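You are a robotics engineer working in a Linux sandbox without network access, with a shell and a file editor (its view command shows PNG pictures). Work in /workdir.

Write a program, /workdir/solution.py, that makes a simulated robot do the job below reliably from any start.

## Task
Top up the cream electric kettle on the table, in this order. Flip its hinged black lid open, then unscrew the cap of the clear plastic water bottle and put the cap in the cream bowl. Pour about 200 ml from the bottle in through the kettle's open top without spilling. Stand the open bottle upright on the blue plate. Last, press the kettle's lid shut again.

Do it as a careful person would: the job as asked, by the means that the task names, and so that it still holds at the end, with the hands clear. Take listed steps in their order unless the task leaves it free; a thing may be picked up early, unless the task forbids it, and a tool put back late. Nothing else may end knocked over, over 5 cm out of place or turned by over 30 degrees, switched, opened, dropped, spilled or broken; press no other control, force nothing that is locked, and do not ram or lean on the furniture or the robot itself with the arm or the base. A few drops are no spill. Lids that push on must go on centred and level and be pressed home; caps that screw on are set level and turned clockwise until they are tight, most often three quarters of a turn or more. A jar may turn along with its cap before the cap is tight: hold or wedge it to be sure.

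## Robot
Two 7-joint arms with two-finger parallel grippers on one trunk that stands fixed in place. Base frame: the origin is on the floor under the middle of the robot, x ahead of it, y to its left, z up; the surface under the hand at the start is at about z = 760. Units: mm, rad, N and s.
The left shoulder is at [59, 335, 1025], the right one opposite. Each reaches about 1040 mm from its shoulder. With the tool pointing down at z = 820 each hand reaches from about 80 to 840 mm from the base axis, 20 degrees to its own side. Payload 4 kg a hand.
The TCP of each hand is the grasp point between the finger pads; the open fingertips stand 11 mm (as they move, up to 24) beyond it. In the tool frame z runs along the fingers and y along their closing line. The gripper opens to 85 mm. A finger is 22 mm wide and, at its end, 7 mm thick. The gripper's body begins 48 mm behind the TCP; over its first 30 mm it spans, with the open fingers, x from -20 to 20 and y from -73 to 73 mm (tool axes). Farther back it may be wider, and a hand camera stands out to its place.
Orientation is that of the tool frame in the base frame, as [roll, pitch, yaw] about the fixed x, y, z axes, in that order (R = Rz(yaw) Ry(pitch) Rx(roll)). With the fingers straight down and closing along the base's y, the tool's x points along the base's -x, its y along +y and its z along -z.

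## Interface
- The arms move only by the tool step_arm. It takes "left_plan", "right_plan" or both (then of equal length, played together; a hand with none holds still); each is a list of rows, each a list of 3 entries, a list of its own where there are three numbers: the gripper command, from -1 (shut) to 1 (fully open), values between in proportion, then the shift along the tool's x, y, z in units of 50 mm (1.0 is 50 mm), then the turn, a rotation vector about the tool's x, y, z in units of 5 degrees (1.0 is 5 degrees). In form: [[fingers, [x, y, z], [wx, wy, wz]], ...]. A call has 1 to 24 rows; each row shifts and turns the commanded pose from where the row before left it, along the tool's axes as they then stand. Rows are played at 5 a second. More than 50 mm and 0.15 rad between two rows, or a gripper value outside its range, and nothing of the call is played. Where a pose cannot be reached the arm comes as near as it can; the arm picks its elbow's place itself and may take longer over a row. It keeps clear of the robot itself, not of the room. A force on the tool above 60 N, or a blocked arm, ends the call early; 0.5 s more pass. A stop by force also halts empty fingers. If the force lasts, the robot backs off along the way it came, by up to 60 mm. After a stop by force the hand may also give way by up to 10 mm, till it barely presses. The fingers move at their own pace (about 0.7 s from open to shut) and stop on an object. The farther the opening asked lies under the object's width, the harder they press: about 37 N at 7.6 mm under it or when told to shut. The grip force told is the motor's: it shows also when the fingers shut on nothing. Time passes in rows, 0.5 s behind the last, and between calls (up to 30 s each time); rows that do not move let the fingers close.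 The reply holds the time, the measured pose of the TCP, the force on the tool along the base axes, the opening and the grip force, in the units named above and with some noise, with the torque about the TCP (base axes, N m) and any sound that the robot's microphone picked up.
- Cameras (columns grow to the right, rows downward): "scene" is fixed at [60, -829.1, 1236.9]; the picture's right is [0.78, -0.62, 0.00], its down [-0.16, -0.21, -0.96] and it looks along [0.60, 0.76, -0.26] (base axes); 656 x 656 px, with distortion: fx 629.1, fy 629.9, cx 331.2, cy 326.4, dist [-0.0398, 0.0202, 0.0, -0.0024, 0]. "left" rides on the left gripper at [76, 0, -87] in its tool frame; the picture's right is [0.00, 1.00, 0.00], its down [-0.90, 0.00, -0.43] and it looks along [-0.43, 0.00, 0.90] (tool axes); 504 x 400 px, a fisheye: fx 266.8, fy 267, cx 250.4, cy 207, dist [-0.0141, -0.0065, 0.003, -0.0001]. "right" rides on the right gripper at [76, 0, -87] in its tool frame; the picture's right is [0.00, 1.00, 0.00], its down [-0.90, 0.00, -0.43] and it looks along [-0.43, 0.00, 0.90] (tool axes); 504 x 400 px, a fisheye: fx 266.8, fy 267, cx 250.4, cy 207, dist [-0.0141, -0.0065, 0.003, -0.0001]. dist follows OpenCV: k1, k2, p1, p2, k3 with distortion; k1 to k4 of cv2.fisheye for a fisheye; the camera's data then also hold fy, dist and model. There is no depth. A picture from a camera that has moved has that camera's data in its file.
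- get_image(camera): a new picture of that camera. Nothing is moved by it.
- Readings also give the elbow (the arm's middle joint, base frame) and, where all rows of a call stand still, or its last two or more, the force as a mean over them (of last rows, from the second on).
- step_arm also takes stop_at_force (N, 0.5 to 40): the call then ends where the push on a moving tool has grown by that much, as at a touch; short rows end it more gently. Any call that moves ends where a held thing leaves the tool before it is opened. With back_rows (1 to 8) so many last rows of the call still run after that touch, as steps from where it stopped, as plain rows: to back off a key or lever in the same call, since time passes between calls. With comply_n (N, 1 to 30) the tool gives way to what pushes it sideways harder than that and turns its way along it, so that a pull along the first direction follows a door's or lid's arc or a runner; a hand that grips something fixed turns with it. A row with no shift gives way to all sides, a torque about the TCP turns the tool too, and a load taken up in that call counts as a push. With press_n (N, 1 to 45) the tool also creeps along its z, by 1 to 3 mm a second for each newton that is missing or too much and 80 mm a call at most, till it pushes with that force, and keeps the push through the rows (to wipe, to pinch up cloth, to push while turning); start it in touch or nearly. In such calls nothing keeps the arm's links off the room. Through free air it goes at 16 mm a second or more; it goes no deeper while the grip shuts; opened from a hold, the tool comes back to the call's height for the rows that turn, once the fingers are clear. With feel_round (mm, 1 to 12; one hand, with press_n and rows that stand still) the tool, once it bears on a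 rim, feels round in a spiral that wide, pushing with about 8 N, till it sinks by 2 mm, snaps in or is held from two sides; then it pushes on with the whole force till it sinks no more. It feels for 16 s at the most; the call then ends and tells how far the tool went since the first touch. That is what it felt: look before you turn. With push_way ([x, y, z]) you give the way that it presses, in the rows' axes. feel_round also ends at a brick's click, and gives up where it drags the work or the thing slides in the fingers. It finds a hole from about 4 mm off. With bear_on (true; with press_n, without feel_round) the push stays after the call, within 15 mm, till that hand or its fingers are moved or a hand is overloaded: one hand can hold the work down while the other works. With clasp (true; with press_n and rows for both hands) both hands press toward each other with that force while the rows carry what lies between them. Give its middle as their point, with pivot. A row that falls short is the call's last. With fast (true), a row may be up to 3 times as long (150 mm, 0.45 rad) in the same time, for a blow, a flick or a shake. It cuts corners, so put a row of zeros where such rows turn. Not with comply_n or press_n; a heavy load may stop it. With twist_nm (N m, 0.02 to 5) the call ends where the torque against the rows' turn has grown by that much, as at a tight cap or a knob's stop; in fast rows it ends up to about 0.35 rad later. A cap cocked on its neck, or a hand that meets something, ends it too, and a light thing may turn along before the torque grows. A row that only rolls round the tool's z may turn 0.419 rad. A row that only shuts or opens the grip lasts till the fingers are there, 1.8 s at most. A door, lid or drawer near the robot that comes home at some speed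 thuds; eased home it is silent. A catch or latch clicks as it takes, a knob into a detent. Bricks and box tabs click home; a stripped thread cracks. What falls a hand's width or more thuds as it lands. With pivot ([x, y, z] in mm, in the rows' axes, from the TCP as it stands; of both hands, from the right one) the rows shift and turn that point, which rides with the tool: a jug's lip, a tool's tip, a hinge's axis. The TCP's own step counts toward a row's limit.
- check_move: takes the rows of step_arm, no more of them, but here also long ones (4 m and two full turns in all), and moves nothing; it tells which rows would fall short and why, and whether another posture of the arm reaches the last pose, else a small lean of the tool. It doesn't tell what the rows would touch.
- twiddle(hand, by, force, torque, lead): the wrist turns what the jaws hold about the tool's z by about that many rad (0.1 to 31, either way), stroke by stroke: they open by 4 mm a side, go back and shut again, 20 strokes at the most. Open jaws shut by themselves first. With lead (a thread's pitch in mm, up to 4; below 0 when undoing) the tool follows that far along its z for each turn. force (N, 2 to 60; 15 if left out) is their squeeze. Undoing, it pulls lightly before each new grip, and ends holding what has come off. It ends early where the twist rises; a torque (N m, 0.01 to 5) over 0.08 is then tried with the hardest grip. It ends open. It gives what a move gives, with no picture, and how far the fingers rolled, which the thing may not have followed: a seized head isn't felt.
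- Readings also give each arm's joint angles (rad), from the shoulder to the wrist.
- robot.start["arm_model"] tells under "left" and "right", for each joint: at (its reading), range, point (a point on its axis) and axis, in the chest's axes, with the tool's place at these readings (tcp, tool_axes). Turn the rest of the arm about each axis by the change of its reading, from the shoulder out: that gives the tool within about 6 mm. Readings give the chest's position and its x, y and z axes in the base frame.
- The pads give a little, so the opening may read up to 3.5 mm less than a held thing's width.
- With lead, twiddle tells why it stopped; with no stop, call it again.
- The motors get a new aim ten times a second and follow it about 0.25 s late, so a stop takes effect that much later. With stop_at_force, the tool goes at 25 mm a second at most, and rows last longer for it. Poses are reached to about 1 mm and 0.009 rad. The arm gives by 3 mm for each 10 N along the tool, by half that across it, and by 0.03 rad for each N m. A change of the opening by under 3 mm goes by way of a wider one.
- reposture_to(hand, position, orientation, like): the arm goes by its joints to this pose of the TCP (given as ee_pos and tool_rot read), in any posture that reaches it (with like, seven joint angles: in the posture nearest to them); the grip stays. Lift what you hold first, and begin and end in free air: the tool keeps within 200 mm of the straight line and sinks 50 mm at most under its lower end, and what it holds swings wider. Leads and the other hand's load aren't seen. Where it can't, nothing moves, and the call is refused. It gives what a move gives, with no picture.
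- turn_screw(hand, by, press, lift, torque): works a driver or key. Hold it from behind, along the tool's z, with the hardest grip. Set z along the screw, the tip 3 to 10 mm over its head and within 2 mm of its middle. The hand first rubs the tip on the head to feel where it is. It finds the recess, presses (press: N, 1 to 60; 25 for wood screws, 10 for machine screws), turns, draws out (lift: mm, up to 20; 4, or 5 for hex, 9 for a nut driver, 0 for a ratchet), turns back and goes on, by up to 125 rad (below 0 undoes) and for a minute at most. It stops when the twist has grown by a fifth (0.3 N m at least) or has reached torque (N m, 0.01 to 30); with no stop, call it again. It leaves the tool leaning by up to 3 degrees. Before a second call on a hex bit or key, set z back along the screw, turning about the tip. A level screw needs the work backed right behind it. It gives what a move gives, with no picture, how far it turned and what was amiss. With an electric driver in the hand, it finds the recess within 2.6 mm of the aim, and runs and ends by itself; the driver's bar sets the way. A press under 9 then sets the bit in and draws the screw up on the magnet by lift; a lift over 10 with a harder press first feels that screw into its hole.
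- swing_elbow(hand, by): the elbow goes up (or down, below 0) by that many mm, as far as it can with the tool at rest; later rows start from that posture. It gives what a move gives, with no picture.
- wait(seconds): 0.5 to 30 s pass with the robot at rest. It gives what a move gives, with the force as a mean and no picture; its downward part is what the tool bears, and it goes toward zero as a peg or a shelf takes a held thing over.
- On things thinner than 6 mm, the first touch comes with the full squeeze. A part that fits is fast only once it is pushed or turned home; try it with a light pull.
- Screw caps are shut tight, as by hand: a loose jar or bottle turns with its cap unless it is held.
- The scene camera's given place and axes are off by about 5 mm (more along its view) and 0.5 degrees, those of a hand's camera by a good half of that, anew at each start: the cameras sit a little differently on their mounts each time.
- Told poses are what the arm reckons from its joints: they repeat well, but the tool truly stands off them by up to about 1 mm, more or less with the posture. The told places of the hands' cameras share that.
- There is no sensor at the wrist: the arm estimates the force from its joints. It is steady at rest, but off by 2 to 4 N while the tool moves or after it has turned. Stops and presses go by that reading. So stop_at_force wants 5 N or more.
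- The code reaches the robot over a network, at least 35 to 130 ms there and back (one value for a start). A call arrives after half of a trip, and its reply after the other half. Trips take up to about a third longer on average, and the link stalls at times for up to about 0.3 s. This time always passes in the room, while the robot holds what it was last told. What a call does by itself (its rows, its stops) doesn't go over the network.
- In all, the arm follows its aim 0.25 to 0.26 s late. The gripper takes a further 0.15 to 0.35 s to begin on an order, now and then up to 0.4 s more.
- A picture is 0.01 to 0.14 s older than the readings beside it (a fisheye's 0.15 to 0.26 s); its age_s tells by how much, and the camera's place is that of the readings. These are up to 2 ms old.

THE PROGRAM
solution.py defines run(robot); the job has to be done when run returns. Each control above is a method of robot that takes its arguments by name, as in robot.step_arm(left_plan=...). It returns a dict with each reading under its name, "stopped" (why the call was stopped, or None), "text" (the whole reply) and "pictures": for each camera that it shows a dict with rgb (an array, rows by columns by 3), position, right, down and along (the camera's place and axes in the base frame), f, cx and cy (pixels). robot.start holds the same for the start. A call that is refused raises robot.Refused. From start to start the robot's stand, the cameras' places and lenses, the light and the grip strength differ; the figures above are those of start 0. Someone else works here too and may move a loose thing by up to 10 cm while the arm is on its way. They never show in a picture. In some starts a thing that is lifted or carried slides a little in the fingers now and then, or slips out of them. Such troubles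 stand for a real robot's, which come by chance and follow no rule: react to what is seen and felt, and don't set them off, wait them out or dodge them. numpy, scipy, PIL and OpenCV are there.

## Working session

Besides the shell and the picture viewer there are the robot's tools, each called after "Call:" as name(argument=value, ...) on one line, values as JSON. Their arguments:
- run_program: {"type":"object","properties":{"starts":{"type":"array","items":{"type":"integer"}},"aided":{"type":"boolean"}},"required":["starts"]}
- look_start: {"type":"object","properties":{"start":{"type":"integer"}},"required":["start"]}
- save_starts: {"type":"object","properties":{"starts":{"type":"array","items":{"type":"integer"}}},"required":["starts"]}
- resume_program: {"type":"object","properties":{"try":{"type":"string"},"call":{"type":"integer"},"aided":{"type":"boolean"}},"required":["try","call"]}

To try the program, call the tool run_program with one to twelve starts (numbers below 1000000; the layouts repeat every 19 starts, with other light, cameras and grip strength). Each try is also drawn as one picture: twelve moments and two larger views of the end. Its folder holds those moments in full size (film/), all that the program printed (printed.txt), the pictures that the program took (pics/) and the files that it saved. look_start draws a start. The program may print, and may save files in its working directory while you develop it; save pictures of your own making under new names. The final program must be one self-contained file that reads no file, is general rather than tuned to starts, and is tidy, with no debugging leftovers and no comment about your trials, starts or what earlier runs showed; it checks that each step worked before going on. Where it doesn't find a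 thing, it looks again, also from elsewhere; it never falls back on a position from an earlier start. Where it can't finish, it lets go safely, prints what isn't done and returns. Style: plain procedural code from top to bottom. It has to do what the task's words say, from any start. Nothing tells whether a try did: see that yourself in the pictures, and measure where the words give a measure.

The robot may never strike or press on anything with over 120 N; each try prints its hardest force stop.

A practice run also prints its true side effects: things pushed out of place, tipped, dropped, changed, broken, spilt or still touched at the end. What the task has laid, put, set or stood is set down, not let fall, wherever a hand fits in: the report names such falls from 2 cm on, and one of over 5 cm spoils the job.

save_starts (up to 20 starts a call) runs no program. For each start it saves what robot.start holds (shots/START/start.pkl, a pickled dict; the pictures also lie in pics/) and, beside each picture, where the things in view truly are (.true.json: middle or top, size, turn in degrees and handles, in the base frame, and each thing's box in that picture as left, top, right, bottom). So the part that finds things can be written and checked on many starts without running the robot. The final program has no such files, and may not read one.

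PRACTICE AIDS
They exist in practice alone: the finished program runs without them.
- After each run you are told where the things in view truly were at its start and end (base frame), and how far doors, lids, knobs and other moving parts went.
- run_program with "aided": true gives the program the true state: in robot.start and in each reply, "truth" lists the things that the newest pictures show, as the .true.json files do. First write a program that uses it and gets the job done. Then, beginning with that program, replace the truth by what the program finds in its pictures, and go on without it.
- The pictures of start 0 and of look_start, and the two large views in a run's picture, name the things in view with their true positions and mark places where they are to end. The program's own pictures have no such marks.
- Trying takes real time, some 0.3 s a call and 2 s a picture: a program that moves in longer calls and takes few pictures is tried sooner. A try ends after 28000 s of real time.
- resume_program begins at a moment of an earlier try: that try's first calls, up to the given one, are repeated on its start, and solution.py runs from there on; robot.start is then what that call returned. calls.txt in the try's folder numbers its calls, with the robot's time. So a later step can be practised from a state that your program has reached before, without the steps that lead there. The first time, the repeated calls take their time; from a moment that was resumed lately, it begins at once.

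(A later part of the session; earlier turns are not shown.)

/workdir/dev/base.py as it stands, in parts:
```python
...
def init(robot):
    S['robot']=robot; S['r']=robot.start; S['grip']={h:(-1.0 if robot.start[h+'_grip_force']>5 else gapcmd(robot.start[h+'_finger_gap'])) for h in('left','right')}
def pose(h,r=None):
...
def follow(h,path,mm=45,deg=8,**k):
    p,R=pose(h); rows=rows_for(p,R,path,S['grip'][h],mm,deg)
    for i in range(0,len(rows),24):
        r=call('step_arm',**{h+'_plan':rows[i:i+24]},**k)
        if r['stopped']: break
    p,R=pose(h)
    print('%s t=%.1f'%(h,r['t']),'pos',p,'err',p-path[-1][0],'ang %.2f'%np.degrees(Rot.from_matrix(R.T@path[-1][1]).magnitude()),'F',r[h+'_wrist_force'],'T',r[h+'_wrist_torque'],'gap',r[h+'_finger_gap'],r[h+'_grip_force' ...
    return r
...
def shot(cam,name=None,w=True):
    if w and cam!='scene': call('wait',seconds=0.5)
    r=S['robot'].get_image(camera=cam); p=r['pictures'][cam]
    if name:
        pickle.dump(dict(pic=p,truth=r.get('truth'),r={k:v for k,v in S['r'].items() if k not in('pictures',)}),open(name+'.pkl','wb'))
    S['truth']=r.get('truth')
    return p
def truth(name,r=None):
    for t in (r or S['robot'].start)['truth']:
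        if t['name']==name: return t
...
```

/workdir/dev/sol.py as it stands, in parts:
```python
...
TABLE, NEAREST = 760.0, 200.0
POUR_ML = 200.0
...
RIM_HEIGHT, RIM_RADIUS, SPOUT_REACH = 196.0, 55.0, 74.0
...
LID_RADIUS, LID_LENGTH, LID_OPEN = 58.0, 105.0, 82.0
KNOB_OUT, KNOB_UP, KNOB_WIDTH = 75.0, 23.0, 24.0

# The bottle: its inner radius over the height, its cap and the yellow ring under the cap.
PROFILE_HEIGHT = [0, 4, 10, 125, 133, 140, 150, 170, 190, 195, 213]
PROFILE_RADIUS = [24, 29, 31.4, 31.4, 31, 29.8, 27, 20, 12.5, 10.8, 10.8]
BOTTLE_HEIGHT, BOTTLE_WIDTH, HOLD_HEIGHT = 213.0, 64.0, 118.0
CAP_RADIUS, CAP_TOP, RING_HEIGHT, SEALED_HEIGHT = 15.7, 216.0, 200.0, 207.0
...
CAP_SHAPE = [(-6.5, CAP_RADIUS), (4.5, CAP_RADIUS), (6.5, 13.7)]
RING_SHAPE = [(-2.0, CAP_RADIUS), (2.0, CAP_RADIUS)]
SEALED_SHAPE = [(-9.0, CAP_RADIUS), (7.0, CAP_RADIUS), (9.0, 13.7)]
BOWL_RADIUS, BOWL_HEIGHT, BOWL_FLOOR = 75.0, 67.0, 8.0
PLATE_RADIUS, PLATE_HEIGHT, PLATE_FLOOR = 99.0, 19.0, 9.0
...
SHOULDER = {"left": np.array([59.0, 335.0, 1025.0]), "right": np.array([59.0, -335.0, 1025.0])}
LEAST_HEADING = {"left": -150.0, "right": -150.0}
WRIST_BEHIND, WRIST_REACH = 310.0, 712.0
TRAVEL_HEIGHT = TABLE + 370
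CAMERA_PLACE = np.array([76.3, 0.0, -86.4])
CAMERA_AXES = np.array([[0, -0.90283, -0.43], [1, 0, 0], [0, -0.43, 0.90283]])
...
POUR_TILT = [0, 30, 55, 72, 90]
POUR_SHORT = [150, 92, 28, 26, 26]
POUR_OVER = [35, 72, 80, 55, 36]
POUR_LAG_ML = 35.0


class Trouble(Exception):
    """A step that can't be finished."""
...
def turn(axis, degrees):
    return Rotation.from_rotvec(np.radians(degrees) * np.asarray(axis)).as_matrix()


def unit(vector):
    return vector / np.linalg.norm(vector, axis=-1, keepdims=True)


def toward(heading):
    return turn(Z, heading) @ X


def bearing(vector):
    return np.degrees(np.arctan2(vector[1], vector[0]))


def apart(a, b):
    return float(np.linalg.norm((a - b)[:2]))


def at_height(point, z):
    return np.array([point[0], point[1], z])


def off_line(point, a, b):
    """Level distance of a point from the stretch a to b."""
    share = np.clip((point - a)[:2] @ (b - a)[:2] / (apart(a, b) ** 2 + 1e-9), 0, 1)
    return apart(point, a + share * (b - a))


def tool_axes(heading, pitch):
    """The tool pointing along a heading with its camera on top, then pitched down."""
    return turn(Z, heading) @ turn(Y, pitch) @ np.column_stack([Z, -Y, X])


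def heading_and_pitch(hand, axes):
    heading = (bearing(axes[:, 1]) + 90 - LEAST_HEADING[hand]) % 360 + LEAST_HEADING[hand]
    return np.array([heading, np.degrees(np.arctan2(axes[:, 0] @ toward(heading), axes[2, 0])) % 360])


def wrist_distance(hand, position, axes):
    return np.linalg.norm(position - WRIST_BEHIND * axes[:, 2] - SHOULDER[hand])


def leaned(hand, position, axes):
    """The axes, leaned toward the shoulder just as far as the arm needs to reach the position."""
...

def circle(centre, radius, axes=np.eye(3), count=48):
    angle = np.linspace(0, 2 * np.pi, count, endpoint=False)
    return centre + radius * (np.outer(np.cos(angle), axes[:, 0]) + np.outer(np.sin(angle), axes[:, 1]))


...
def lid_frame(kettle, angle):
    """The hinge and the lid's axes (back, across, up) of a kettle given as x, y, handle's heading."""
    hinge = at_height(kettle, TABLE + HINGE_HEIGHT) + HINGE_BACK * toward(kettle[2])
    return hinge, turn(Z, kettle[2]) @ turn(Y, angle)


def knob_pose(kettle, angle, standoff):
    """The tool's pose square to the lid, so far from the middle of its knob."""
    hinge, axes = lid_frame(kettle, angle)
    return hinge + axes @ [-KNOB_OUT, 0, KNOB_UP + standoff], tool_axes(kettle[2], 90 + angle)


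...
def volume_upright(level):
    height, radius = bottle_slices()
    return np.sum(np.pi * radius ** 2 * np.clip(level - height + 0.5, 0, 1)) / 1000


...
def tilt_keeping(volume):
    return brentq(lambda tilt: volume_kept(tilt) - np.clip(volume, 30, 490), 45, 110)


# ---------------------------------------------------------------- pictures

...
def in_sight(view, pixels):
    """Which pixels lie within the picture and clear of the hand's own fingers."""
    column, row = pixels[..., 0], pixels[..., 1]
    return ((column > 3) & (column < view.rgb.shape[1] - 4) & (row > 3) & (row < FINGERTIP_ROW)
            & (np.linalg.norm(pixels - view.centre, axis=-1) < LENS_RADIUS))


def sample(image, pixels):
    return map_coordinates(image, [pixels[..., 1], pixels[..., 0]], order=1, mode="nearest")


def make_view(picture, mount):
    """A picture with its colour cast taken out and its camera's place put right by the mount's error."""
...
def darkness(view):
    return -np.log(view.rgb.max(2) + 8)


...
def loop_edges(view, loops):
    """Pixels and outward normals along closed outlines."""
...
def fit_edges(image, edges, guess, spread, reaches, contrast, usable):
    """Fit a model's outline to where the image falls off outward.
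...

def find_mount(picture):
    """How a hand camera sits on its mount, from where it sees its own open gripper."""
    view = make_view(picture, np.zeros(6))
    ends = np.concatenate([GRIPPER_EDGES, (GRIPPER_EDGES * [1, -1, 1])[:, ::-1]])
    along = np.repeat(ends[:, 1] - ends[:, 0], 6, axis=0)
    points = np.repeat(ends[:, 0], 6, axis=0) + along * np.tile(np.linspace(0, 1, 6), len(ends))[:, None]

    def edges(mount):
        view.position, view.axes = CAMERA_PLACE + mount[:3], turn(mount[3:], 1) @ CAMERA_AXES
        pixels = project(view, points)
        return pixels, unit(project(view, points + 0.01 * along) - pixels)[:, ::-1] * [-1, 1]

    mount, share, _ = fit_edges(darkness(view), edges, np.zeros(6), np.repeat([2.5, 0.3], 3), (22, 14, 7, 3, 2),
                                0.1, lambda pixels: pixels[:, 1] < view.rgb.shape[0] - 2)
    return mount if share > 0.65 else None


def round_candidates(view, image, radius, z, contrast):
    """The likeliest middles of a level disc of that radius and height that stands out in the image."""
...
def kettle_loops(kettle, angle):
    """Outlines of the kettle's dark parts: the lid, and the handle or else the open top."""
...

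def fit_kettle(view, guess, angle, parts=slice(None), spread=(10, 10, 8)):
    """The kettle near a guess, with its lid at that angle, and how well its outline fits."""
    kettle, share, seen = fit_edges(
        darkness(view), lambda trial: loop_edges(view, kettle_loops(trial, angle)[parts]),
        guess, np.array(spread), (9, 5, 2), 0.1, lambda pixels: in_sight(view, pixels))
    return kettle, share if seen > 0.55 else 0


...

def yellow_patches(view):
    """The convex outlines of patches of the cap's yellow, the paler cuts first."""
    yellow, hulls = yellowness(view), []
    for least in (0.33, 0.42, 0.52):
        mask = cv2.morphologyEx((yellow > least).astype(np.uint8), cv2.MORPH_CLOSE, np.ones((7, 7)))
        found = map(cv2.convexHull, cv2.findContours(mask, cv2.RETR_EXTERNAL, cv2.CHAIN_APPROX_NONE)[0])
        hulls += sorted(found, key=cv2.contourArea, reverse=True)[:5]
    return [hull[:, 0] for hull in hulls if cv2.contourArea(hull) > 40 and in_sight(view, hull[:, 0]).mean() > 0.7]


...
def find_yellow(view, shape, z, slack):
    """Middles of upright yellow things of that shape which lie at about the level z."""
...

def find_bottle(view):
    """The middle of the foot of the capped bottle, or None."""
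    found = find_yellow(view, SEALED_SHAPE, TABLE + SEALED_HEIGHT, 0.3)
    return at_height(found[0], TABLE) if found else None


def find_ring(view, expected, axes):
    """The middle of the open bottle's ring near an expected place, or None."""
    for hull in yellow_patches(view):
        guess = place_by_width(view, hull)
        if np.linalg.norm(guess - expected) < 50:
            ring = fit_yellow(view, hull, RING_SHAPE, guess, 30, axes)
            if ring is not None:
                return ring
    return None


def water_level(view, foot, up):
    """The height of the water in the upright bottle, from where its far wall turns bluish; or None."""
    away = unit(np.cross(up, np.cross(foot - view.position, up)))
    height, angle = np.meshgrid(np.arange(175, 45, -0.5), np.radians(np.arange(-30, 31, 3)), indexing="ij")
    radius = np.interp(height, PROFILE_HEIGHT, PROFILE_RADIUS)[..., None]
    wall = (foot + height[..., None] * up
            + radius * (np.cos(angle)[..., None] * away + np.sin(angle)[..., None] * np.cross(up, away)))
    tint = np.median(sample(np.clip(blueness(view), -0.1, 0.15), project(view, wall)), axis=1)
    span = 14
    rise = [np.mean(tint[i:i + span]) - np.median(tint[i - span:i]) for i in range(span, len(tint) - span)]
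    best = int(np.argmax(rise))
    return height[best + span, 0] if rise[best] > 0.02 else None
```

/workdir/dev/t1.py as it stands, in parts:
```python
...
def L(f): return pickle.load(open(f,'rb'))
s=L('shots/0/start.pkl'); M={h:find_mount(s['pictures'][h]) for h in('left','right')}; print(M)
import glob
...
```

View /workdir/pics/z.png

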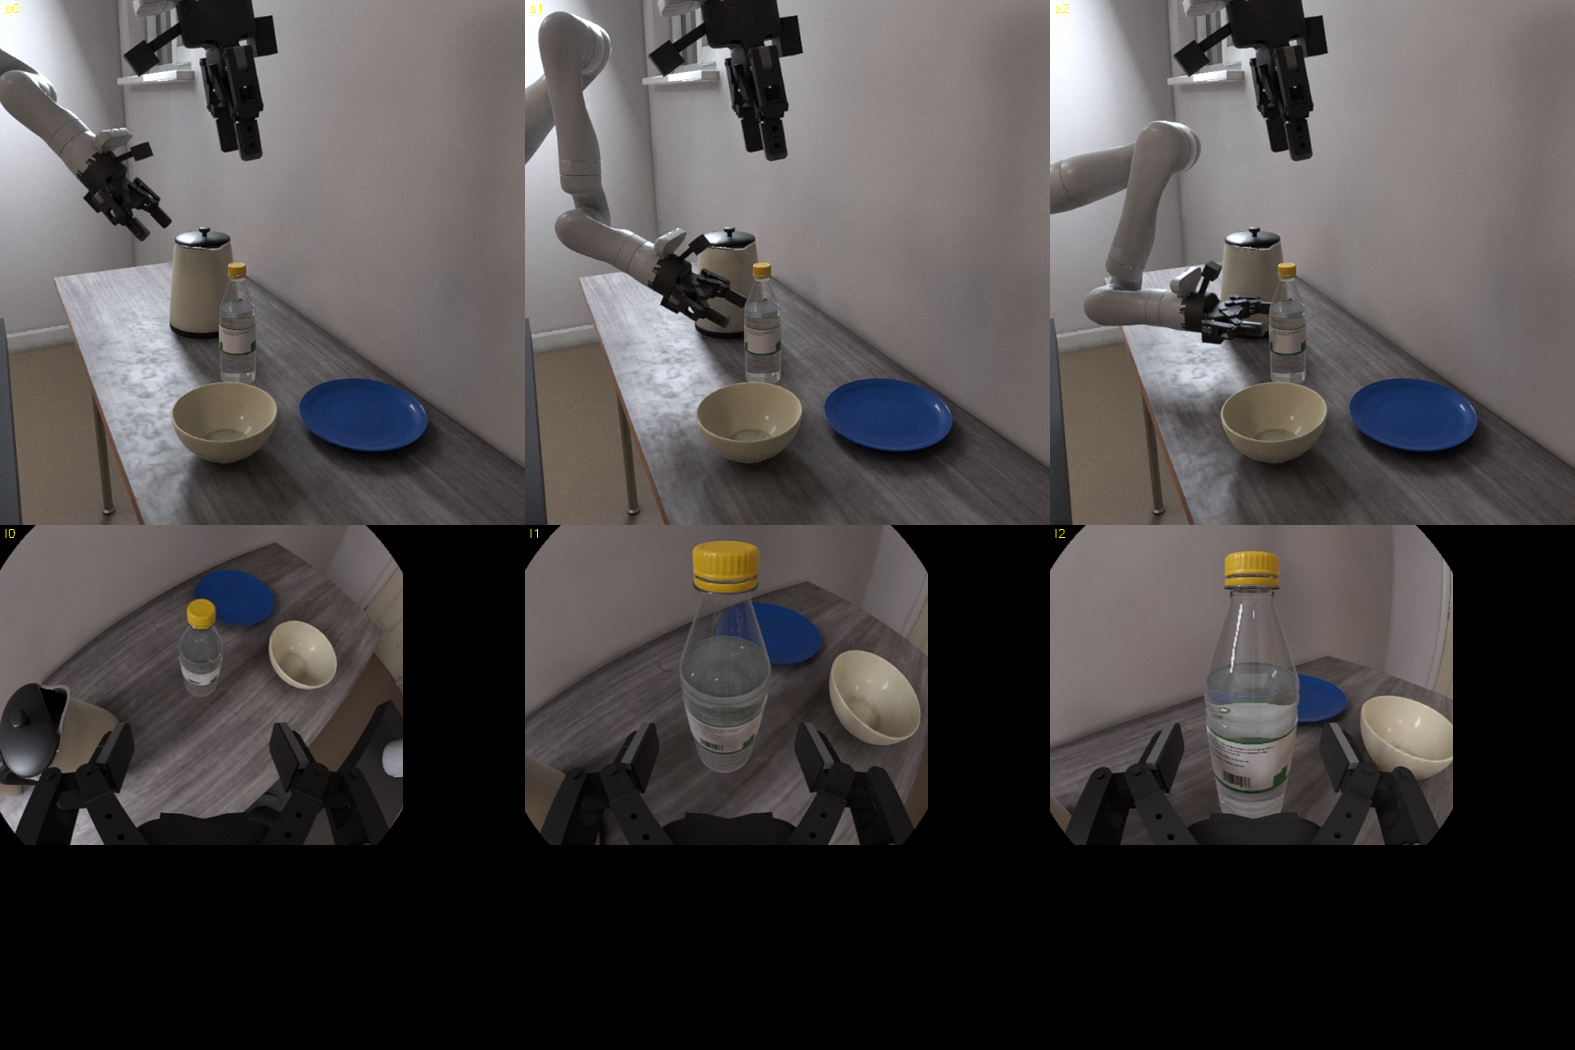

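```bash
cd /workdir; python3 - <<'E'
s=open('dev/sol.py').read()
s=s.replace("RING_SHAPE = [(-2.0, CAP_RADIUS), (2.0, CAP_RADIUS)]","RING_SHAPE = [(-2.0, 15.1), (2.0, 15.1)]")
s=s.replace("213.0, 64.0, 118.0","213.0, 64.0, 114.0")
s=s.replace('''LEAST_HEADING = {"left": -150.0, "right": -150.0}
WRIST_BEHIND, WRIST_REACH = 310.0, 712.0
TRAVEL_HEIGHT = TABLE + 370
''','''WRIST_BEHIND, WRIST_NEAREST, WRIST_REACH = 310.0, 320.0, 712.0
LEAST_HEADING, TRAVEL_HEIGHT = -150.0, TABLE + 370
# Where each hand surveys the table from, as x, y and heading. The first is its place of rest.
LOOKOUTS = {"left": [(470, 280, 150), (480, 60, 135), (450, 430, 170), (570, 150, 140)],
            "right": [(430, -350, 165), (480, -130, 175), (430, -480, 145), (560, -300, 165)]}
LOOKOUT_HEIGHT, LOOKOUT_PITCH = TABLE + 440, 103.0
''')
s=s.replace('''POUR_LAG_ML = 35.0
''','''POUR_LAG_ML = 35.0
# The left hand's way in to the bottle: distance behind and height over the grip, and pitch.
BOTTLE_WAY = [(150, 160, 45), (95, 75, 35), (58, 15, 25), (35, 0, 0), (0, 0, 0)]
''')
s=s.replace('''def heading_and_pitch(hand, axes):
    heading = (bearing(axes[:, 1]) + 90 - LEAST_HEADING[hand]) % 360 + LEAST_HEADING[hand]
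    return np.array([heading, np.degrees(np.arctan2(axes[:, 0] @ toward(heading), axes[2, 0])) % 360])
''','''def heading_and_pitch(axes):
    heading = (bearing(axes[:, 1]) + 90 - LEAST_HEADING) % 360 + LEAST_HEADING
    return heading, (np.degrees(np.arctan2(axes[:, 0] @ toward(heading), axes[2, 0])) + 60) % 360 - 60


def twist_between(axes, goal_axes):
    return Rotation.from_matrix(axes.T @ goal_axes).as_rotvec(degrees=True)
''')
s=s.replace('''def circle(centre''','''def eased(hand, position, axes):
    """The pose, shifted level just as far as it takes to keep the arm neither stretched nor folded."""
    wrist = position - WRIST_BEHIND * axes[:, 2] - SHOULDER[hand]
    least, most = (np.sqrt(max(limit ** 2 - wrist[2] ** 2, 0)) for limit in (WRIST_NEAREST, WRIST_REACH))
    out = np.linalg.norm(wrist[:2])
    return position + (np.clip(out, least, most) - out) * unit(at_height(wrist, 0)), axes


def circle(centre''')
s=s.replace('''    hinge, axes = lid_frame(kettle, angle)
    return hinge + axes @ [-KNOB_OUT, 0, KNOB_UP + standoff], tool_axes(kettle[2], 90 + angle)
''','''    (hinge, axes), (_, shut) = lid_frame(kettle, angle), lid_frame(kettle, 0)
    offset = np.array([-KNOB_OUT, 0, KNOB_UP + standoff])
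    return hinge + axes @ offset, axes @ shut.T @ leaned("left", hinge + shut @ offset, tool_axes(kettle[2], 90))
''')
a=s.index('def fit_kettle'); b=s.index('def yellow_patches')
s=s[:a]+'''def fit_kettle(view, guess, angle):
    """The kettle near a guess, with its lid at that angle, and how well its outline fits."""
    from_above = view.position[2] > TABLE + RIM_HEIGHT + 80
    parts, spread = (2, [10, 10, 8]) if from_above else (1, [10, 10, 0.3])
    kettle, share, seen = fit_edges(
        darkness(view), lambda trial: loop_edges(view, kettle_loops(trial, angle)[:parts]),
        guess, np.array(spread), (9, 5, 2), 0.1, lambda pixels: in_sight(view, pixels))
    return kettle, share if seen > 0.55 else 0


def find_kettle(view, last):
    """The kettle, as x, y and the heading of its handle, and its lid's angle; or None.

    last is the same as it was last known, or None.
    """
    if last is not None:
        kettle, share = fit_kettle(view, *last)
        if share > KETTLE_SHARE:
            return kettle, last[1]
    if view.position[2] < TABLE + RIM_HEIGHT + 100:
        return None
    dark = darkness(view)

    def standing_out(kettle, angle):
        pixels, normals = loop_edges(view, kettle_loops(kettle, angle))
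        fall = sample(dark, pixels - 4 * normals) - sample(dark, pixels + 4 * normals)
        return np.sum(np.clip(fall, -0.2, 0.6) * in_sight(view, pixels))

    best, best_share = None, KETTLE_SHARE
    for middle in round_candidates(view, dark, RIM_RADIUS + 1, TABLE + RIM_HEIGHT + 2, 0.5):
        for angle in (0, LID_OPEN):
            guesses = [at_height(middle, heading) for heading in range(-90, 270, 4)]
            kettle, share = fit_kettle(view, max(guesses, key=lambda guess: standing_out(guess, angle)), angle)
            if share > best_share:
                best, best_share = (kettle, angle), share
    return best


'''+s[b:]
s=s.replace("KNOB_OUT, KNOB_UP, KNOB_WIDTH = 75.0, 23.0, 24.0\n","KNOB_OUT, KNOB_UP, KNOB_WIDTH = 75.0, 23.0, 24.0\nKETTLE_SHARE = 0.55\n")
a=s.index('def find_bottle'); b=s.index('def find_ring')
s=s[:a]+'''def find_bottle(view, capped):
    """The middle of the foot of the standing bottle, or None."""
    if capped:
        found = find_yellow(view, SEALED_SHAPE, TABLE + SEALED_HEIGHT, 0.3)
    else:
        found = find_yellow(view, RING_SHAPE, TABLE + RING_HEIGHT, 5)
    return found[0] - (SEALED_HEIGHT if capped else RING_HEIGHT) * Z if found else None


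def find_cap(view):
    """The middle of the loose cap, or None."""
    found = find_yellow(view, CAP_SHAPE, TABLE + 10, 2)
    return found[0] if found else None


'''+s[b:]
s+='''

# ---------------------------------------------------------------- moving

def pose(job, hand):
    axes = Rotation.from_euler("xyz", job.reading[hand + "_tool_rot"]).as_matrix()
    return np.array(job.reading[hand + "_ee_pos"]), axes


def plan(job, hand, path):
    """The rows that take a hand through a list of poses, one row each."""
    steps = zip([pose(job, hand)] + path, path)
    return {hand + "_plan": [
        [job.fingers[hand], (axes.T @ (goal - position) / 50).tolist(), (twist_between(axes, goal_axes) / 5).tolist()]
        for (position, axes), (goal, goal_axes) in steps]}


def in_reach(job, hand, path):
    return "fall short" not in job.robot.check_move(**plan(job, hand, path))["text"]


def follow(job, hand, path, step=45, swing=8, touch=None):
    """Lead a hand through a list of poses, by at most so many mm and degrees a row.

    With touch it stops where it meets a push of so many newtons, and tells whether it did.
    """
    while path:
        poses = [pose(job, hand)]
        for goal, goal_axes in path:
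            position, axes = poses[-1]
            twist = twist_between(axes, goal_axes)
            count = int(max(np.linalg.norm(goal - position) / step, np.linalg.norm(twist) / swing)) + 1
            poses += [(position + (goal - position) * share, axes @ turn(twist, share))
                      for share in np.arange(1, count + 1) / count]
        now, path = poses[1:25], poses[25:]
        job.reading = job.robot.step_arm(**plan(job, hand, now), **({"stop_at_force": touch} if touch else {}))
        check_holds(job)
        if job.reading["stopped"] and touch:
            return True
        if job.reading["stopped"] or np.linalg.norm(pose(job, hand)[0] - now[-1][0]) > (40 if path else 10):
            raise Trouble(f"the {hand} hand did not get through: {job.reading['stopped'] or 'out of reach'}")
    return False


def check_holds(job):
    for hand, name in job.held.items():
        if name and job.reading[hand + "_finger_gap"] < 18:
            job.held[hand] = None
            raise Trouble(f"the {name} has left the {hand} hand")


def shift(job, hand, offset, step=20, touch=None):
    position, axes = pose(job, hand)
    return follow(job, hand, [(position + offset, axes)], step, touch=touch)


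def route(job, hand, goal, goal_axes):
    """A path over everything on the table to a pose, turning the way round that the wrist allows."""
    position, axes = pose(job, hand)
    (heading, pitch), (last_heading, last_pitch) = heading_and_pitch(axes), heading_and_pitch(goal_axes)
    most = 180 if abs(last_heading - heading) < 45 else 90
    corners = np.array([[heading, pitch], [heading, min(pitch, most)],
                        [last_heading, min(last_pitch, most)], [last_heading, last_pitch]])
    turned = np.cumsum(np.r_[0, np.linalg.norm(np.diff(corners, axis=0), axis=1) + 1e-6])
    first, last = (at_height(point, max(point[2], TRAVEL_HEIGHT)) for point in (position, goal))
    count = int(max(turned[-1] / 23, apart(first, last) / 130)) + 1
    path = [eased(hand, first, axes)]
    for share in np.arange(1, count + 1) / count:
        angles = [np.interp(share * turned[-1], turned, corners[:, i]) for i in (0, 1)]
        path.append(eased(hand, first + share * (last - first), tool_axes(*angles)))
    return path + [(goal, goal_axes)]


def travel(job, hand, goal, goal_axes):
    position, axes = pose(job, hand)
    if np.linalg.norm(goal - position) > 4 or np.linalg.norm(twist_between(axes, goal_axes)) > 2:
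        follow(job, hand, route(job, hand, goal, goal_axes))


def to_lookout(job, hand, number=0):
    x, y, heading = LOOKOUTS[hand][number]
    travel(job, hand, np.array([x, y, LOOKOUT_HEIGHT]), tool_axes(heading, LOOKOUT_PITCH))


def set_fingers(job, hand, gap):
    job.fingers[hand] = float(np.clip(gap / 42.5 - 1, -1, 1))
    job.reading = job.robot.step_arm(**{hand + "_plan": [[job.fingers[hand], [0, 0, 0], [0, 0, 0]]]})


def grip(job, hand, name, width, gap=0):
    set_fingers(job, hand, gap)
    if abs(job.reading[hand + "_finger_gap"] - width) > 5:
        set_fingers(job, hand, width + 21)
        raise Trouble(f"the {hand} hand missed the {name}")
    job.held[hand] = name


def release(job, hand, gap):
    job.held[hand] = None
    set_fingers(job, hand, gap)


def lower(job, hand, goal, axes):
    """Lower what a hand holds till it stands; True if that is with the tool at about the goal's height."""
    if not follow(job, hand, [(goal + 12 * Z, axes)], 12, touch=12):
        for _ in range(2):
            touched = follow(job, hand, [(goal - 9 * Z, axes)], 3, touch=6)
            if not touched or pose(job, hand)[0][2] < goal[2] + 3:
                break
        return touched and pose(job, hand)[0][2] < goal[2] + 6
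    return False


# ---------------------------------------------------------------- looking

def look(job, hand):
    job.reading = job.robot.wait(seconds=0.5)
    check_holds(job)
    return make_view(job.robot.get_image(camera=hand)["pictures"][hand], job.mounts[hand])


def spot(job, view, name):
    """Look for a thing in a view. If it is there, note its place and return True."""
    if name == "kettle":
        found = find_kettle(view, (job.places[name], job.lid) if name in job.places else None)
        place, job.lid = found or (None, job.lid)
    elif name == "bottle":
        place = find_bottle(view, job.capped)
    else:
        place = {"cap": find_cap, "bowl": find_bowl, "plate": find_plate}[name](view)
    if place is not None:
        job.places[name] = place
    return place is not None


def stays(job, view, name, slack):
    """Whether a view shows a thing within the slack of where it was last seen."""
    before, lid = job.places[name], job.lid
    return spot(job, view, name) and np.linalg.norm(job.places[name] - before) < slack and job.lid == lid


def search(job, hand, name):
    """Find a thing from where the hand is, or else from one of its lookouts."""
    if spot(job, look(job, hand), name):
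        return
    for number in range(len(LOOKOUTS[hand])):
        to_lookout(job, hand, number)
        if spot(job, look(job, hand), name):
            return
    raise Trouble(f"the {name} is nowhere to be seen")


def close_in(job, hand, name, make_way):
    """Close in on a thing along the poses that make_way gives, with a look before each stage.

    If the thing has been moved meanwhile, the hand draws back and starts anew.
    """
    for _ in range(6):
        planned, way, passed = job.places[name], make_way(job), []
        travel(job, hand, *way[0])
        for position, axes in way[1:]:
            passed.append(pose(job, hand))
            if not stays(job, look(job, hand), name, 15):
                break
            follow(job, hand, [(position + at_height(job.places[name] - planned, 0), axes)], 20, 5)
        else:
            return
        follow(job, hand, passed[::-1], 30)
        search(job, hand, name)
    raise Trouble(f"the {name} can't be kept in sight")


def survey(job):
    """Learn how the hand cameras sit, and where the things are."""
    for hand in LOOKOUTS:
        mount = find_mount(job.robot.start["pictures"][hand])
        for number in range(len(LOOKOUTS[hand])):
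            if mount is None:
                to_lookout(job, hand, number)
                mount = find_mount(job.robot.get_image(camera=hand)["pictures"][hand])
        if mount is not None:
            job.mounts[hand] = mount
        to_lookout(job, hand)
    for hand, names in (("right", ("bowl", "plate", "bottle")), ("left", ("kettle",))):
        view = look(job, hand)
        for name in names:
            if not spot(job, view, name):
                search(job, hand, name)
        to_lookout(job, hand)


def room_at(job, point, names):
    """The free space between a point and the nearest of these things."""
    radii = {"kettle": 115, "bowl": BOWL_RADIUS, "plate": PLATE_RADIUS, "bottle": 75}
    return min(apart(point, job.places[name]) - radii[name] for name in names)


def free_spot(job, near, names, suits=lambda point: True):
    """The nearest spot on the table that suits and has room from these things."""
    for distance in range(0, 200, 10):
        for point in circle(at_height(near, TABLE), distance):
            if room_at(job, point, names) > 50 and suits(point):
                return point
    raise Trouble("there is no free spot on the table")


# ---------------------------------------------------------------- the lid

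def knob_way(job):
    return [knob_pose(job.places["kettle"], job.lid, standoff) for standoff in (105, 48, 13)]


def swing_lid(job, angle):
    """Take the lid by its knob, swing it to that angle and let go."""
    to_lookout(job, "right")
    set_fingers(job, "left", 45)
    close_in(job, "left", "kettle", knob_way)
    grip(job, "left", "knob", KNOB_WIDTH, KNOB_WIDTH - 10)
    (hinge, axes), (position, tool) = lid_frame(job.places["kettle"], 0), pose(job, "left")
    swing = angle - job.lid - 2 * np.sign(angle - job.lid)
    turns = [turn(axes[:, 1], swing * share) for share in np.sin(np.linspace(0, np.pi / 2, 25)[1:]) ** 2]
    follow(job, "left", [(hinge + matrix @ (position - hinge), matrix @ tool) for matrix in turns])
    pressed = angle > 0 or shift(job, "left", -12 * Z, 2, touch=8)
    job.lid = angle
    release(job, "left", 45)
    follow(job, "left", knob_way(job)[1::-1], 20)
    if not (pressed and stays(job, look(job, "left"), "kettle", 25)):
        raise Trouble("the lid has not stayed " + ("open" if angle else "shut"))


def open_lid(job):
    search(job, "left", "kettle")
    if job.lid == 0:
        swing_lid(job, LID_OPEN)


def shut_lid(job):
    to_lookout(job, "left")
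    search(job, "left", "kettle")
    if job.lid > 0:
        swing_lid(job, 0)


# ---------------------------------------------------------------- the bottle

def side_headings(job, foot):
    """Headings along which the level left hand has room at a bottle's place, the best first."""
    def room(heading):
        knuckles, wrist = (foot - behind * toward(heading) for behind in (45, WRIST_BEHIND + 50))
        return min(off_line(job.places["kettle"], knuckles, wrist) - 140,
                   off_line(job.places["bowl"], knuckles, wrist) - 95)

    straight = bearing(foot - SHOULDER["left"])
    headings = [heading for heading in straight + np.arange(-50, 56, 5) if room(heading) > 0]
    return sorted(headings, key=lambda heading: 0.5 * abs(heading - straight) - min(room(heading), 40))


def way_in(point, heading):
    return [(point - behind * toward(heading) + over * Z, tool_axes(heading, pitch))
            for behind, over, pitch in BOTTLE_WAY]


def bottle_way(job):
    for heading in side_headings(job, job.places["bottle"]):
        way = way_in(job.places["bottle"] + HOLD_HEIGHT * Z, heading)
        if in_reach(job, "left", route(job, "left", *way[0]) + way[1:]):
            return way
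    raise Trouble("the bottle is out of reach")


def hold_bottle(job):
    """Take the standing bottle from the side, unless the left hand has it already."""
    if job.held["left"] is None:
        to_lookout(job, "right")
        set_fingers(job, "left", 85)
        close_in(job, "left", "bottle", bottle_way)
        grip(job, "left", "bottle", BOTTLE_WIDTH)
        position, axes = pose(job, "left")
        job.ring = np.array([job.places["bottle"][2] + RING_HEIGHT - position[2], 0, 0])


def held_bottle(job):
    """The foot of the held bottle and the way up along it."""
    position, axes = pose(job, "left")
    up = axes @ unit(job.ring)
    return position + axes @ job.ring - RING_HEIGHT * up, up


def see_grasp(job):
    """Note how the open bottle now sits in the fingers, and return the view."""
    for _ in range(3):
        view = look(job, "left")
        position, axes = pose(job, "left")
        ring = find_ring(view, position + axes @ job.ring, axes[:, [1, 2, 0]])
        if ring is not None:
            job.ring = axes.T @ (ring - position) * [1, 0, 1]
            return view
    raise Trouble("the bottle's neck is not to be seen")


def bottle_pose(job, mouth, heading, tilt=0):
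    """The left tool's pose that has the bottle's mouth at a point, tilted to the left of the heading."""
    axes = turn(toward(heading), -tilt) @ tool_axes(heading, -np.degrees(np.arctan2(job.ring[2], job.ring[0])))
    return mouth - axes @ (job.ring + (BOTTLE_HEIGHT - RING_HEIGHT) * unit(job.ring)), axes


def carrying_path(job, goal, heading):
    """A low path for the upright bottle that ends with its foot at the goal."""
    foot, now = held_bottle(job)[0], heading_and_pitch(pose(job, "left")[1])[0]
    height = max(goal[2], TABLE + 10)
    for name, radius, top in (("plate", PLATE_RADIUS, PLATE_HEIGHT), ("bowl", BOWL_RADIUS, BOWL_HEIGHT)):
        if off_line(job.places[name], foot, goal) < radius + 45:
            height = max(height, TABLE + top + 12)
    feet = [(at_height(foot, height), now), (at_height(goal, height), heading), (goal, heading)]
    return [bottle_pose(job, point + BOTTLE_HEIGHT * Z, way) for point, way in feet]


def carry_over(job, goal):
    """Carry the upright bottle to just over a place."""
    for heading in side_headings(job, goal):
        path = carrying_path(job, goal + 20 * Z, heading)
        if in_reach(job, "left", path + [bottle_pose(job, goal + BOTTLE_HEIGHT * Z, heading)]):
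            follow(job, "left", path, 20, 4)
            return
    raise Trouble("the place for the bottle is out of reach")


def lower_bottle(job, goal):
    """Lower the bottle onto a place under it; True if it stands there."""
    if not job.capped:
        see_grasp(job)
    heading = heading_and_pitch(pose(job, "left")[1])[0]
    job.places["bottle"] = goal
    return lower(job, "left", *bottle_pose(job, goal + BOTTLE_HEIGHT * Z, heading))


def leave_bottle(job):
    release(job, "left", 85)
    position, axes = pose(job, "left")
    follow(job, "left", way_in(position, heading_and_pitch(axes)[0])[-2:0:-1], 15, 5)


def move_bottle(job, goal):
    carry_over(job, goal)
    if not lower_bottle(job, goal):
        raise Trouble("the bottle does not stand on the table")


# ---------------------------------------------------------------- the cap

def cap_way(job):
    top = job.places["bottle"] + CAP_TOP * Z
    return [(top + over * Z, leaned("right", top + over * Z, tool_axes(-90, 90))) for over in (100, 45, 9)]


def cap_in_reach(foot):
    return wrist_distance("right", foot + (CAP_TOP + 45) * Z, tool_axes(0, 90)) < WRIST_REACH


def unscrew_cap(job):
    if not job.capped:
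        return
    hold_bottle(job)
    if not cap_in_reach(job.places["bottle"]):
        move_bottle(job, free_spot(job, job.places["bottle"], ("kettle", "bowl", "plate"),
                                   lambda point: cap_in_reach(point + 10 * unit(point - SHOULDER["right"]))))
    set_fingers(job, "right", 45)
    close_in(job, "right", "bottle", cap_way)
    for _ in range(3):
        job.reading = job.robot.twiddle(hand="right", by=-12, force=25, lead=-3, torque=2.0)
        if "come off" in job.reading["text"]:
            break
    else:
        raise Trouble("the cap has not come off")
    job.fingers["right"], job.held["right"] = -1.0, "cap"
    try:
        shift(job, "right", 40 * Z, 10)
    finally:
        expected = job.places["bottle"] + RING_HEIGHT * Z
        ring = find_ring(look(job, "left"), expected, np.eye(3))
        job.capped = ring is None or abs(ring[2] - expected[2]) > 6
    if job.capped:
        raise Trouble("the bottle's neck is not free")


def way_down(place, heights):
    """Poses of the right hand at these heights over a place."""
    heading = min(bearing(place - SHOULDER["right"]) + 150, 170)
    points = [at_height(place, TABLE + height) for height in heights]
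    return [(point, leaned("right", point, tool_axes(heading, 90))) for point in points]


def pick_up_cap(job):
    set_fingers(job, "right", 60)
    close_in(job, "right", "cap", lambda job: way_down(job.places["cap"], (240, 130, 70, 50)))
    shift(job, "right", at_height(np.zeros(2), job.places["cap"][2] + 17 - pose(job, "right")[0][2]), 4, touch=6)
    grip(job, "right", "cap", 2 * CAP_RADIUS)


def lay_cap(job, floor):
    """Lay the cap down on what is under it at that height, and rise; True if it was laid."""
    position, axes = pose(job, "right")
    laid = lower(job, "right", at_height(position, floor + 23), axes)
    if laid:
        release(job, "right", 42)
    follow(job, "right", [(at_height(position, TABLE + 200), axes)], 25)
    return laid


def cap_in_bowl(job):
    search(job, "right", "bowl")
    search(job, "right", "cap")
    return apart(job.places["cap"], job.places["bowl"]) < BOWL_RADIUS - 20


def put_cap_in_bowl(job):
    if job.held["right"] is None:
        if cap_in_bowl(job):
            return
        pick_up_cap(job)
    for _ in range(3):
        close_in(job, "right", "bowl", lambda job: way_down(job.places["bowl"], (260, 160, 100)))
        if lay_cap(job, TABLE + BOWL_FLOOR):
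            break
    if job.held["right"] or not cap_in_bowl(job):
        raise Trouble("the cap is not in the bowl")


# ---------------------------------------------------------------- pouring

def pour_pose(job, heading, tilt):
    short, over = (np.interp(tilt, POUR_TILT, table) for table in (POUR_SHORT, POUR_OVER))
    mouth = at_height(job.places["kettle"], TABLE + RIM_HEIGHT + over) - short * toward(heading + 90)
    return bottle_pose(job, mouth, heading, tilt)


def tip(job, heading, start, end, swing):
    tilts = np.linspace(start, end, int(abs(end - start) / swing) + 2)[1:]
    follow(job, "left", [pour_pose(job, heading, tilt) for tilt in tilts])


def watch_kettle(job):
    """Find the open kettle with the right camera, from where it can see past the bottle."""
    for _ in range(3):
        kettle = job.places["kettle"]
        heading = kettle[2] - 15
        travel(job, "right", at_height(kettle, TRAVEL_HEIGHT + 20) - 280 * toward(heading), tool_axes(heading, 40))
        if stays(job, look(job, "right"), "kettle", 50):
            break
        search(job, "right", "kettle")
    if job.lid == 0:
        raise Trouble("the kettle's lid is shut")


def come_to_kettle(job):
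    """Carry the bottle up beside the kettle's spout, and return the hand's heading there."""
    for offset in (0, 10, -10, 20, -20, 30, -30, 40):
        heading = job.places["kettle"][2] - 90 + offset
        foot = at_height(job.places["kettle"], TABLE + RIM_HEIGHT + POUR_OVER[0] - BOTTLE_HEIGHT)
        path = carrying_path(job, foot - POUR_SHORT[0] * toward(heading + 90), heading)
        if in_reach(job, "left", path + [pour_pose(job, heading, tilt) for tilt in POUR_TILT]):
            follow(job, "left", path, 20, 4)
            return heading
    raise Trouble("the kettle is out of reach")


def water_left(job):
    for _ in range(3):
        view = see_grasp(job)
        level = water_level(view, *held_bottle(job))
        if level is not None:
            return volume_upright(level)
    raise Trouble("the water's level is not to be seen")


def pour_down_to(job, heading, volume, goal):
    """Tip the bottle over the kettle till about the goal is left in it, unless the kettle is gone."""
    onset, last = tilt_keeping(volume), tilt_keeping(goal - POUR_LAG_ML)
    dry = min(onset - 14, 62)
    try:
        tip(job, heading, 0, dry, 4)
        see_grasp(job)
        if stays(job, look(job, "right"), "kettle", 15):
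            tip(job, heading, dry, onset - 3, 2)
            tip(job, heading, onset - 3, last, 0.7)
            job.reading = job.robot.wait(seconds=4.5)
    finally:
        if job.held["left"]:
            tip(job, heading, np.degrees(np.arccos(np.clip(held_bottle(job)[1][2], -1, 1))), 0, 4)


def pour(job):
    for _ in range(5):
        hold_bottle(job)
        volume = water_left(job)
        job.full = job.full or volume
        if job.full - volume > POUR_ML - 20:
            print(f"Poured about {job.full - volume:.0f} ml.")
            return
        watch_kettle(job)
        heading = come_to_kettle(job)
        see_grasp(job)
        if stays(job, look(job, "right"), "kettle", 15):
            pour_down_to(job, heading, volume, job.full - POUR_ML)
    raise Trouble("too little has been poured")


def on_plate(job):
    return apart(job.places["bottle"], job.places["plate"]) < PLATE_RADIUS - 55


def stand_bottle(job):
    to_lookout(job, "right")
    search(job, "right", "plate")
    if job.held["left"] is None:
        search(job, "left", "bottle")
        if on_plate(job):
            return
        hold_bottle(job)
    for _ in range(4):
        carry_over(job, job.places["plate"] + PLATE_FLOOR * Z)
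        if stays(job, look(job, "right"), "plate", 15):
            if lower_bottle(job, job.places["plate"] + PLATE_FLOOR * Z):
                leave_bottle(job)
                break
        search(job, "right", "plate")
    if job.held["left"] or not (spot(job, look(job, "left"), "bottle") and on_plate(job)):
        raise Trouble("the bottle does not stand on the plate")


# ---------------------------------------------------------------- the job

def let_go(job):
    """Set down what the hands hold and draw them back to their places of rest."""
    if job.held["right"]:
        spot_for_cap = free_spot(job, job.places["bottle"], ("kettle", "bowl", "plate", "bottle"),
                                 lambda point: point[1] < job.places["bottle"][1] - 100)
        travel(job, "right", *way_down(spot_for_cap, [100])[0])
        lay_cap(job, TABLE)
    to_lookout(job, "right")
    if job.held["left"] == "bottle":
        foot = held_bottle(job)[0]
        if foot[2] > job.places["bottle"][2] + 5 or apart(foot, job.places["bottle"]) > 10:
            move_bottle(job, free_spot(job, foot, ("kettle", "bowl", "plate")))
    release(job, "left", 85)
    position, axes = pose(job, "left")
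    if position[2] < TABLE + BOTTLE_HEIGHT - 20:
        leave_bottle(job)
    elif position[2] < TRAVEL_HEIGHT - 60:
        shift(job, "left", -50 * axes[:, 2])
    to_lookout(job, "left")


def attempt(job, step):
    try:
        step(job)
        return True
    except (Trouble, job.robot.Refused) as trouble:
        print("Trouble:", trouble)
        return False


def run(robot):
    job = SimpleNamespace(
        robot=robot, reading=robot.start, mounts={hand: np.zeros(6) for hand in LOOKOUTS},
        fingers={hand: 1.0 for hand in LOOKOUTS}, held={hand: None for hand in LOOKOUTS},
        places={}, lid=0, capped=True, ring=None, full=None)
    steps = [("find the things", survey), ("open the kettle's lid", open_lid), ("unscrew the cap", unscrew_cap),
             ("put the cap in the bowl", put_cap_in_bowl), ("pour the water", pour),
             ("stand the bottle on the plate", stand_bottle), ("press the lid shut", shut_lid),
             ("clear the hands", let_go)]
    for number, (_, step) in enumerate(steps):
        for _ in range(3):
            if attempt(job, step):
                break
            attempt(job, let_go)
        else:
            print("Not done:", "; ".join(name for name, _ in steps[number:]))
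            return
    print("The kettle is topped up.")
'''
open('dev/sol.py','w').write(s)
E
cat > dev/wrap.py <<'E'
"""dev wrapper: logging, no-flow switch"""
import sys,time,pickle,inspect,importlib.util,os,shutil
import numpy as np
np.set_printoptions(precision=1,suppress=True,linewidth=220)
def load():
    shutil.copy('/workdir/dev/sol.py','sol_used.py')
    spec=importlib.util.spec_from_file_location('sol_used','sol_used.py'); m=importlib.util.module_from_spec(spec); spec.loader.exec_module(m); return m
class Proxy:
    def __init__(s,robot,sol,scene):
        s._r=robot; s.start=robot.start; s.Refused=robot.Refused; s.n=0; s.t=0; s.pic=0; s.truth={}; s.sol=sol; s.scene=scene; s.last=robot.start; s.log=open('log.txt','w'); s.ms=[]
        s.note(robot.start)
    def say(s,*a): print(*a,file=s.log,flush=True)
    def note(s,r):
        for t in r.get('truth') or []:
            c=np.array(t['centre']); o=s.truth.get(t['name'])
            if o is not None and np.linalg.norm(np.array(o['centre'])-c)>2.5: s.say('      TRUTH moved',t['name'],o['centre'],'->',t['centre'],'yaw',t.get('yaw'),'tilt',t.get('tilt'),'now',t.get('now'))
            if o is None or np.linalg.norm(np.array(o['centre'])-c)>2.5: s.truth[t['name']]=t
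    def __getattr__(s,name):
        f=getattr(s._r,name)
        def g(**k):
            r=f(**k); s.n+=1
            st=[x.function for x in inspect.stack(0)[1:7] if 'sol_used' in x.filename][::-1]
            if name=='get_image':
                s.pic+=1
                pickle.dump(dict(pic=r['pictures'][k['camera']],truth=r.get('truth'),r={a:b for a,b in s.last.items() if a!='pictures'},stack=st),open('v%03d_%s.pkl'%(s.n,k['camera'][0]),'wb'))
                s.say('%d   pic v%03d_%s'%(s.n,s.n,k['camera'][0]),'/'.join(st)); s.note(r)
            elif name=='check_move':
                if 'short' in r['text']: s.say(s.n,'  check:',r['text'][:140])
            else:
                s.last=r; s.t=r['t']
                ex=[l for l in r['text'].split('\n') if not l.startswith(('left_','right_','t:','chest'))]
                h='left' if 'left_plan' in k or k.get('hand')=='left' else 'right' if name!='wait' else None
                if h: s.say(s.n,'t=%.1f'%r['t'],'/'.join(st),h[0].upper(),len(k.get(h+'_plan',[])),'p',np.array(r[h+'_ee_pos']),'F',np.array(r[h+'_wrist_force']),'gap',r[h+'_finger_gap'],'el',np.round(r[h+'_elbow']).astype(int),'q',np.array(r[h+'_joint angles']),r['stopped'] or '',ex or '')
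                elif ex or r['stopped']: s.say(s.n,'wait',r['stopped'],ex)
            return r
        return g
def run(robot,flow=False,scene=False,patch=None):
    sol=load(); P=Proxy(robot,sol,scene)
    pickle.dump({k:v for k,v in robot.start.items()},open('start.pkl','wb'))
    def wrap(name,show):
        f=getattr(sol,name)
        def g(*a,**k):
            o=f(*a,**k); P.say('      ',name,show(o,*a)); return o
        setattr(sol,name,g)
    wrap('spot',lambda o,job,v,n:'%s %s %s'%(n,job.places.get(n) if o else 'NOT FOUND',job.lid if n=='kettle' else ''))
    wrap('fit_kettle',lambda o,v,g,a:'%s a=%d share %.2f'%(o[0],a,o[1]))
    wrap('see_grasp',lambda o,job:job.ring)
    wrap('water_level',lambda o,*a:o)
    wrap('find_mount',lambda o,*a:o)
    wrap('find_ring',lambda o,*a:o)
    wrap('attempt',lambda o,job,step:'%s %s'%(step.__name__,o))
    if not flow:
        real=sol.water_left; st={'poured':0}
        sol.tilt_keeping=lambda v: 66 if v>350 else 68
        f=sol.pour_down_to
        def pd(job,heading,volume,goal):
            n=len(calls); f(job,heading,volume,goal)
            if len(calls)-n>2: st['poured']=200
        calls=[]; tp=sol.tip
        def tip(*a): calls.append(1); tp(*a)
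        sol.tip=tip; sol.pour_down_to=pd; sol.water_left=lambda job: real(job)-st['poured']
    if patch: patch(sol,P)
    t=time.time()
    try: sol.run(P)
    finally: print('real %.0f s'%(time.time()-t))
E
cat > solution.py <<'E'
import sys; sys.path.insert(0,'/workdir/dev')
import wrap
def run(robot): wrap.run(robot,flow=False)
E
python3 -m pyflakes dev/sol.py 2>&1 | head; python3 -c "
import sys; sys.path.insert(0,'dev'); import sol"
```

```text
python3.13: No module named pyflakes
```

Call:
run_program(starts=[0], aided=true)

```text
start 0: the program ran to its end; ended at 180 s after 110 calls; force stops 0; side effects: none; picture: runs/009_start0/film.png
truly, at the start (base frame, mm): electric kettle lid middle [619.0, 134.0, 959.0], turned to -0.0 degrees (shut 0.0, open 82.0); water bottle middle [590.0, -120.0, 866.0], turned 90.0 degrees; electric kettle middle [620.0, 162.0, 858.0], turned 90.0 degrees; side plate middle [710.0, -330.0, 770.0], turned 90.0 degrees; lid middle [590.0, -120.0, 970.0], turned 90.0 degrees; cereal bowl middle [490.0, -300.0, 794.0], turned 90.0 degrees
truly, at the end (base frame, mm): electric kettle lid middle [619.0, 134.0, 959.0], turned to -0.0 degrees (shut 0.0, open 82.0); water bottle middle [590.0, -120.0, 866.0], turned 91.0 degrees; electric kettle middle [620.0, 162.0, 858.0], turned 90.0 degrees; side plate middle [710.0, -330.0, 770.0], turned 90.0 degrees; cereal bowl middle [490.0, -300.0, 794.0], turned 90.0 degrees; lid middle [489.0, -303.0, 774.0], turned -25.0 degrees
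truly, parts that move: electric kettle lid turns from 0 (shut) to 82 (open) degrees: -0 at the start, -0 to -0 on the way, -0 at the end; electric kettle switch turns from 0 (shut) to 14 (open) degrees: -0 at the start, -0 to -0 on the way, -0 at the end
Trouble: the right hand did not get through: out of reach
Trouble: the bottle is nowhere to be seen
Trouble: the bottle is nowhere to be seen
Not done: pour the water; stand the bottle on the plate; press the lid shut; clear the hands
real 251 s
```

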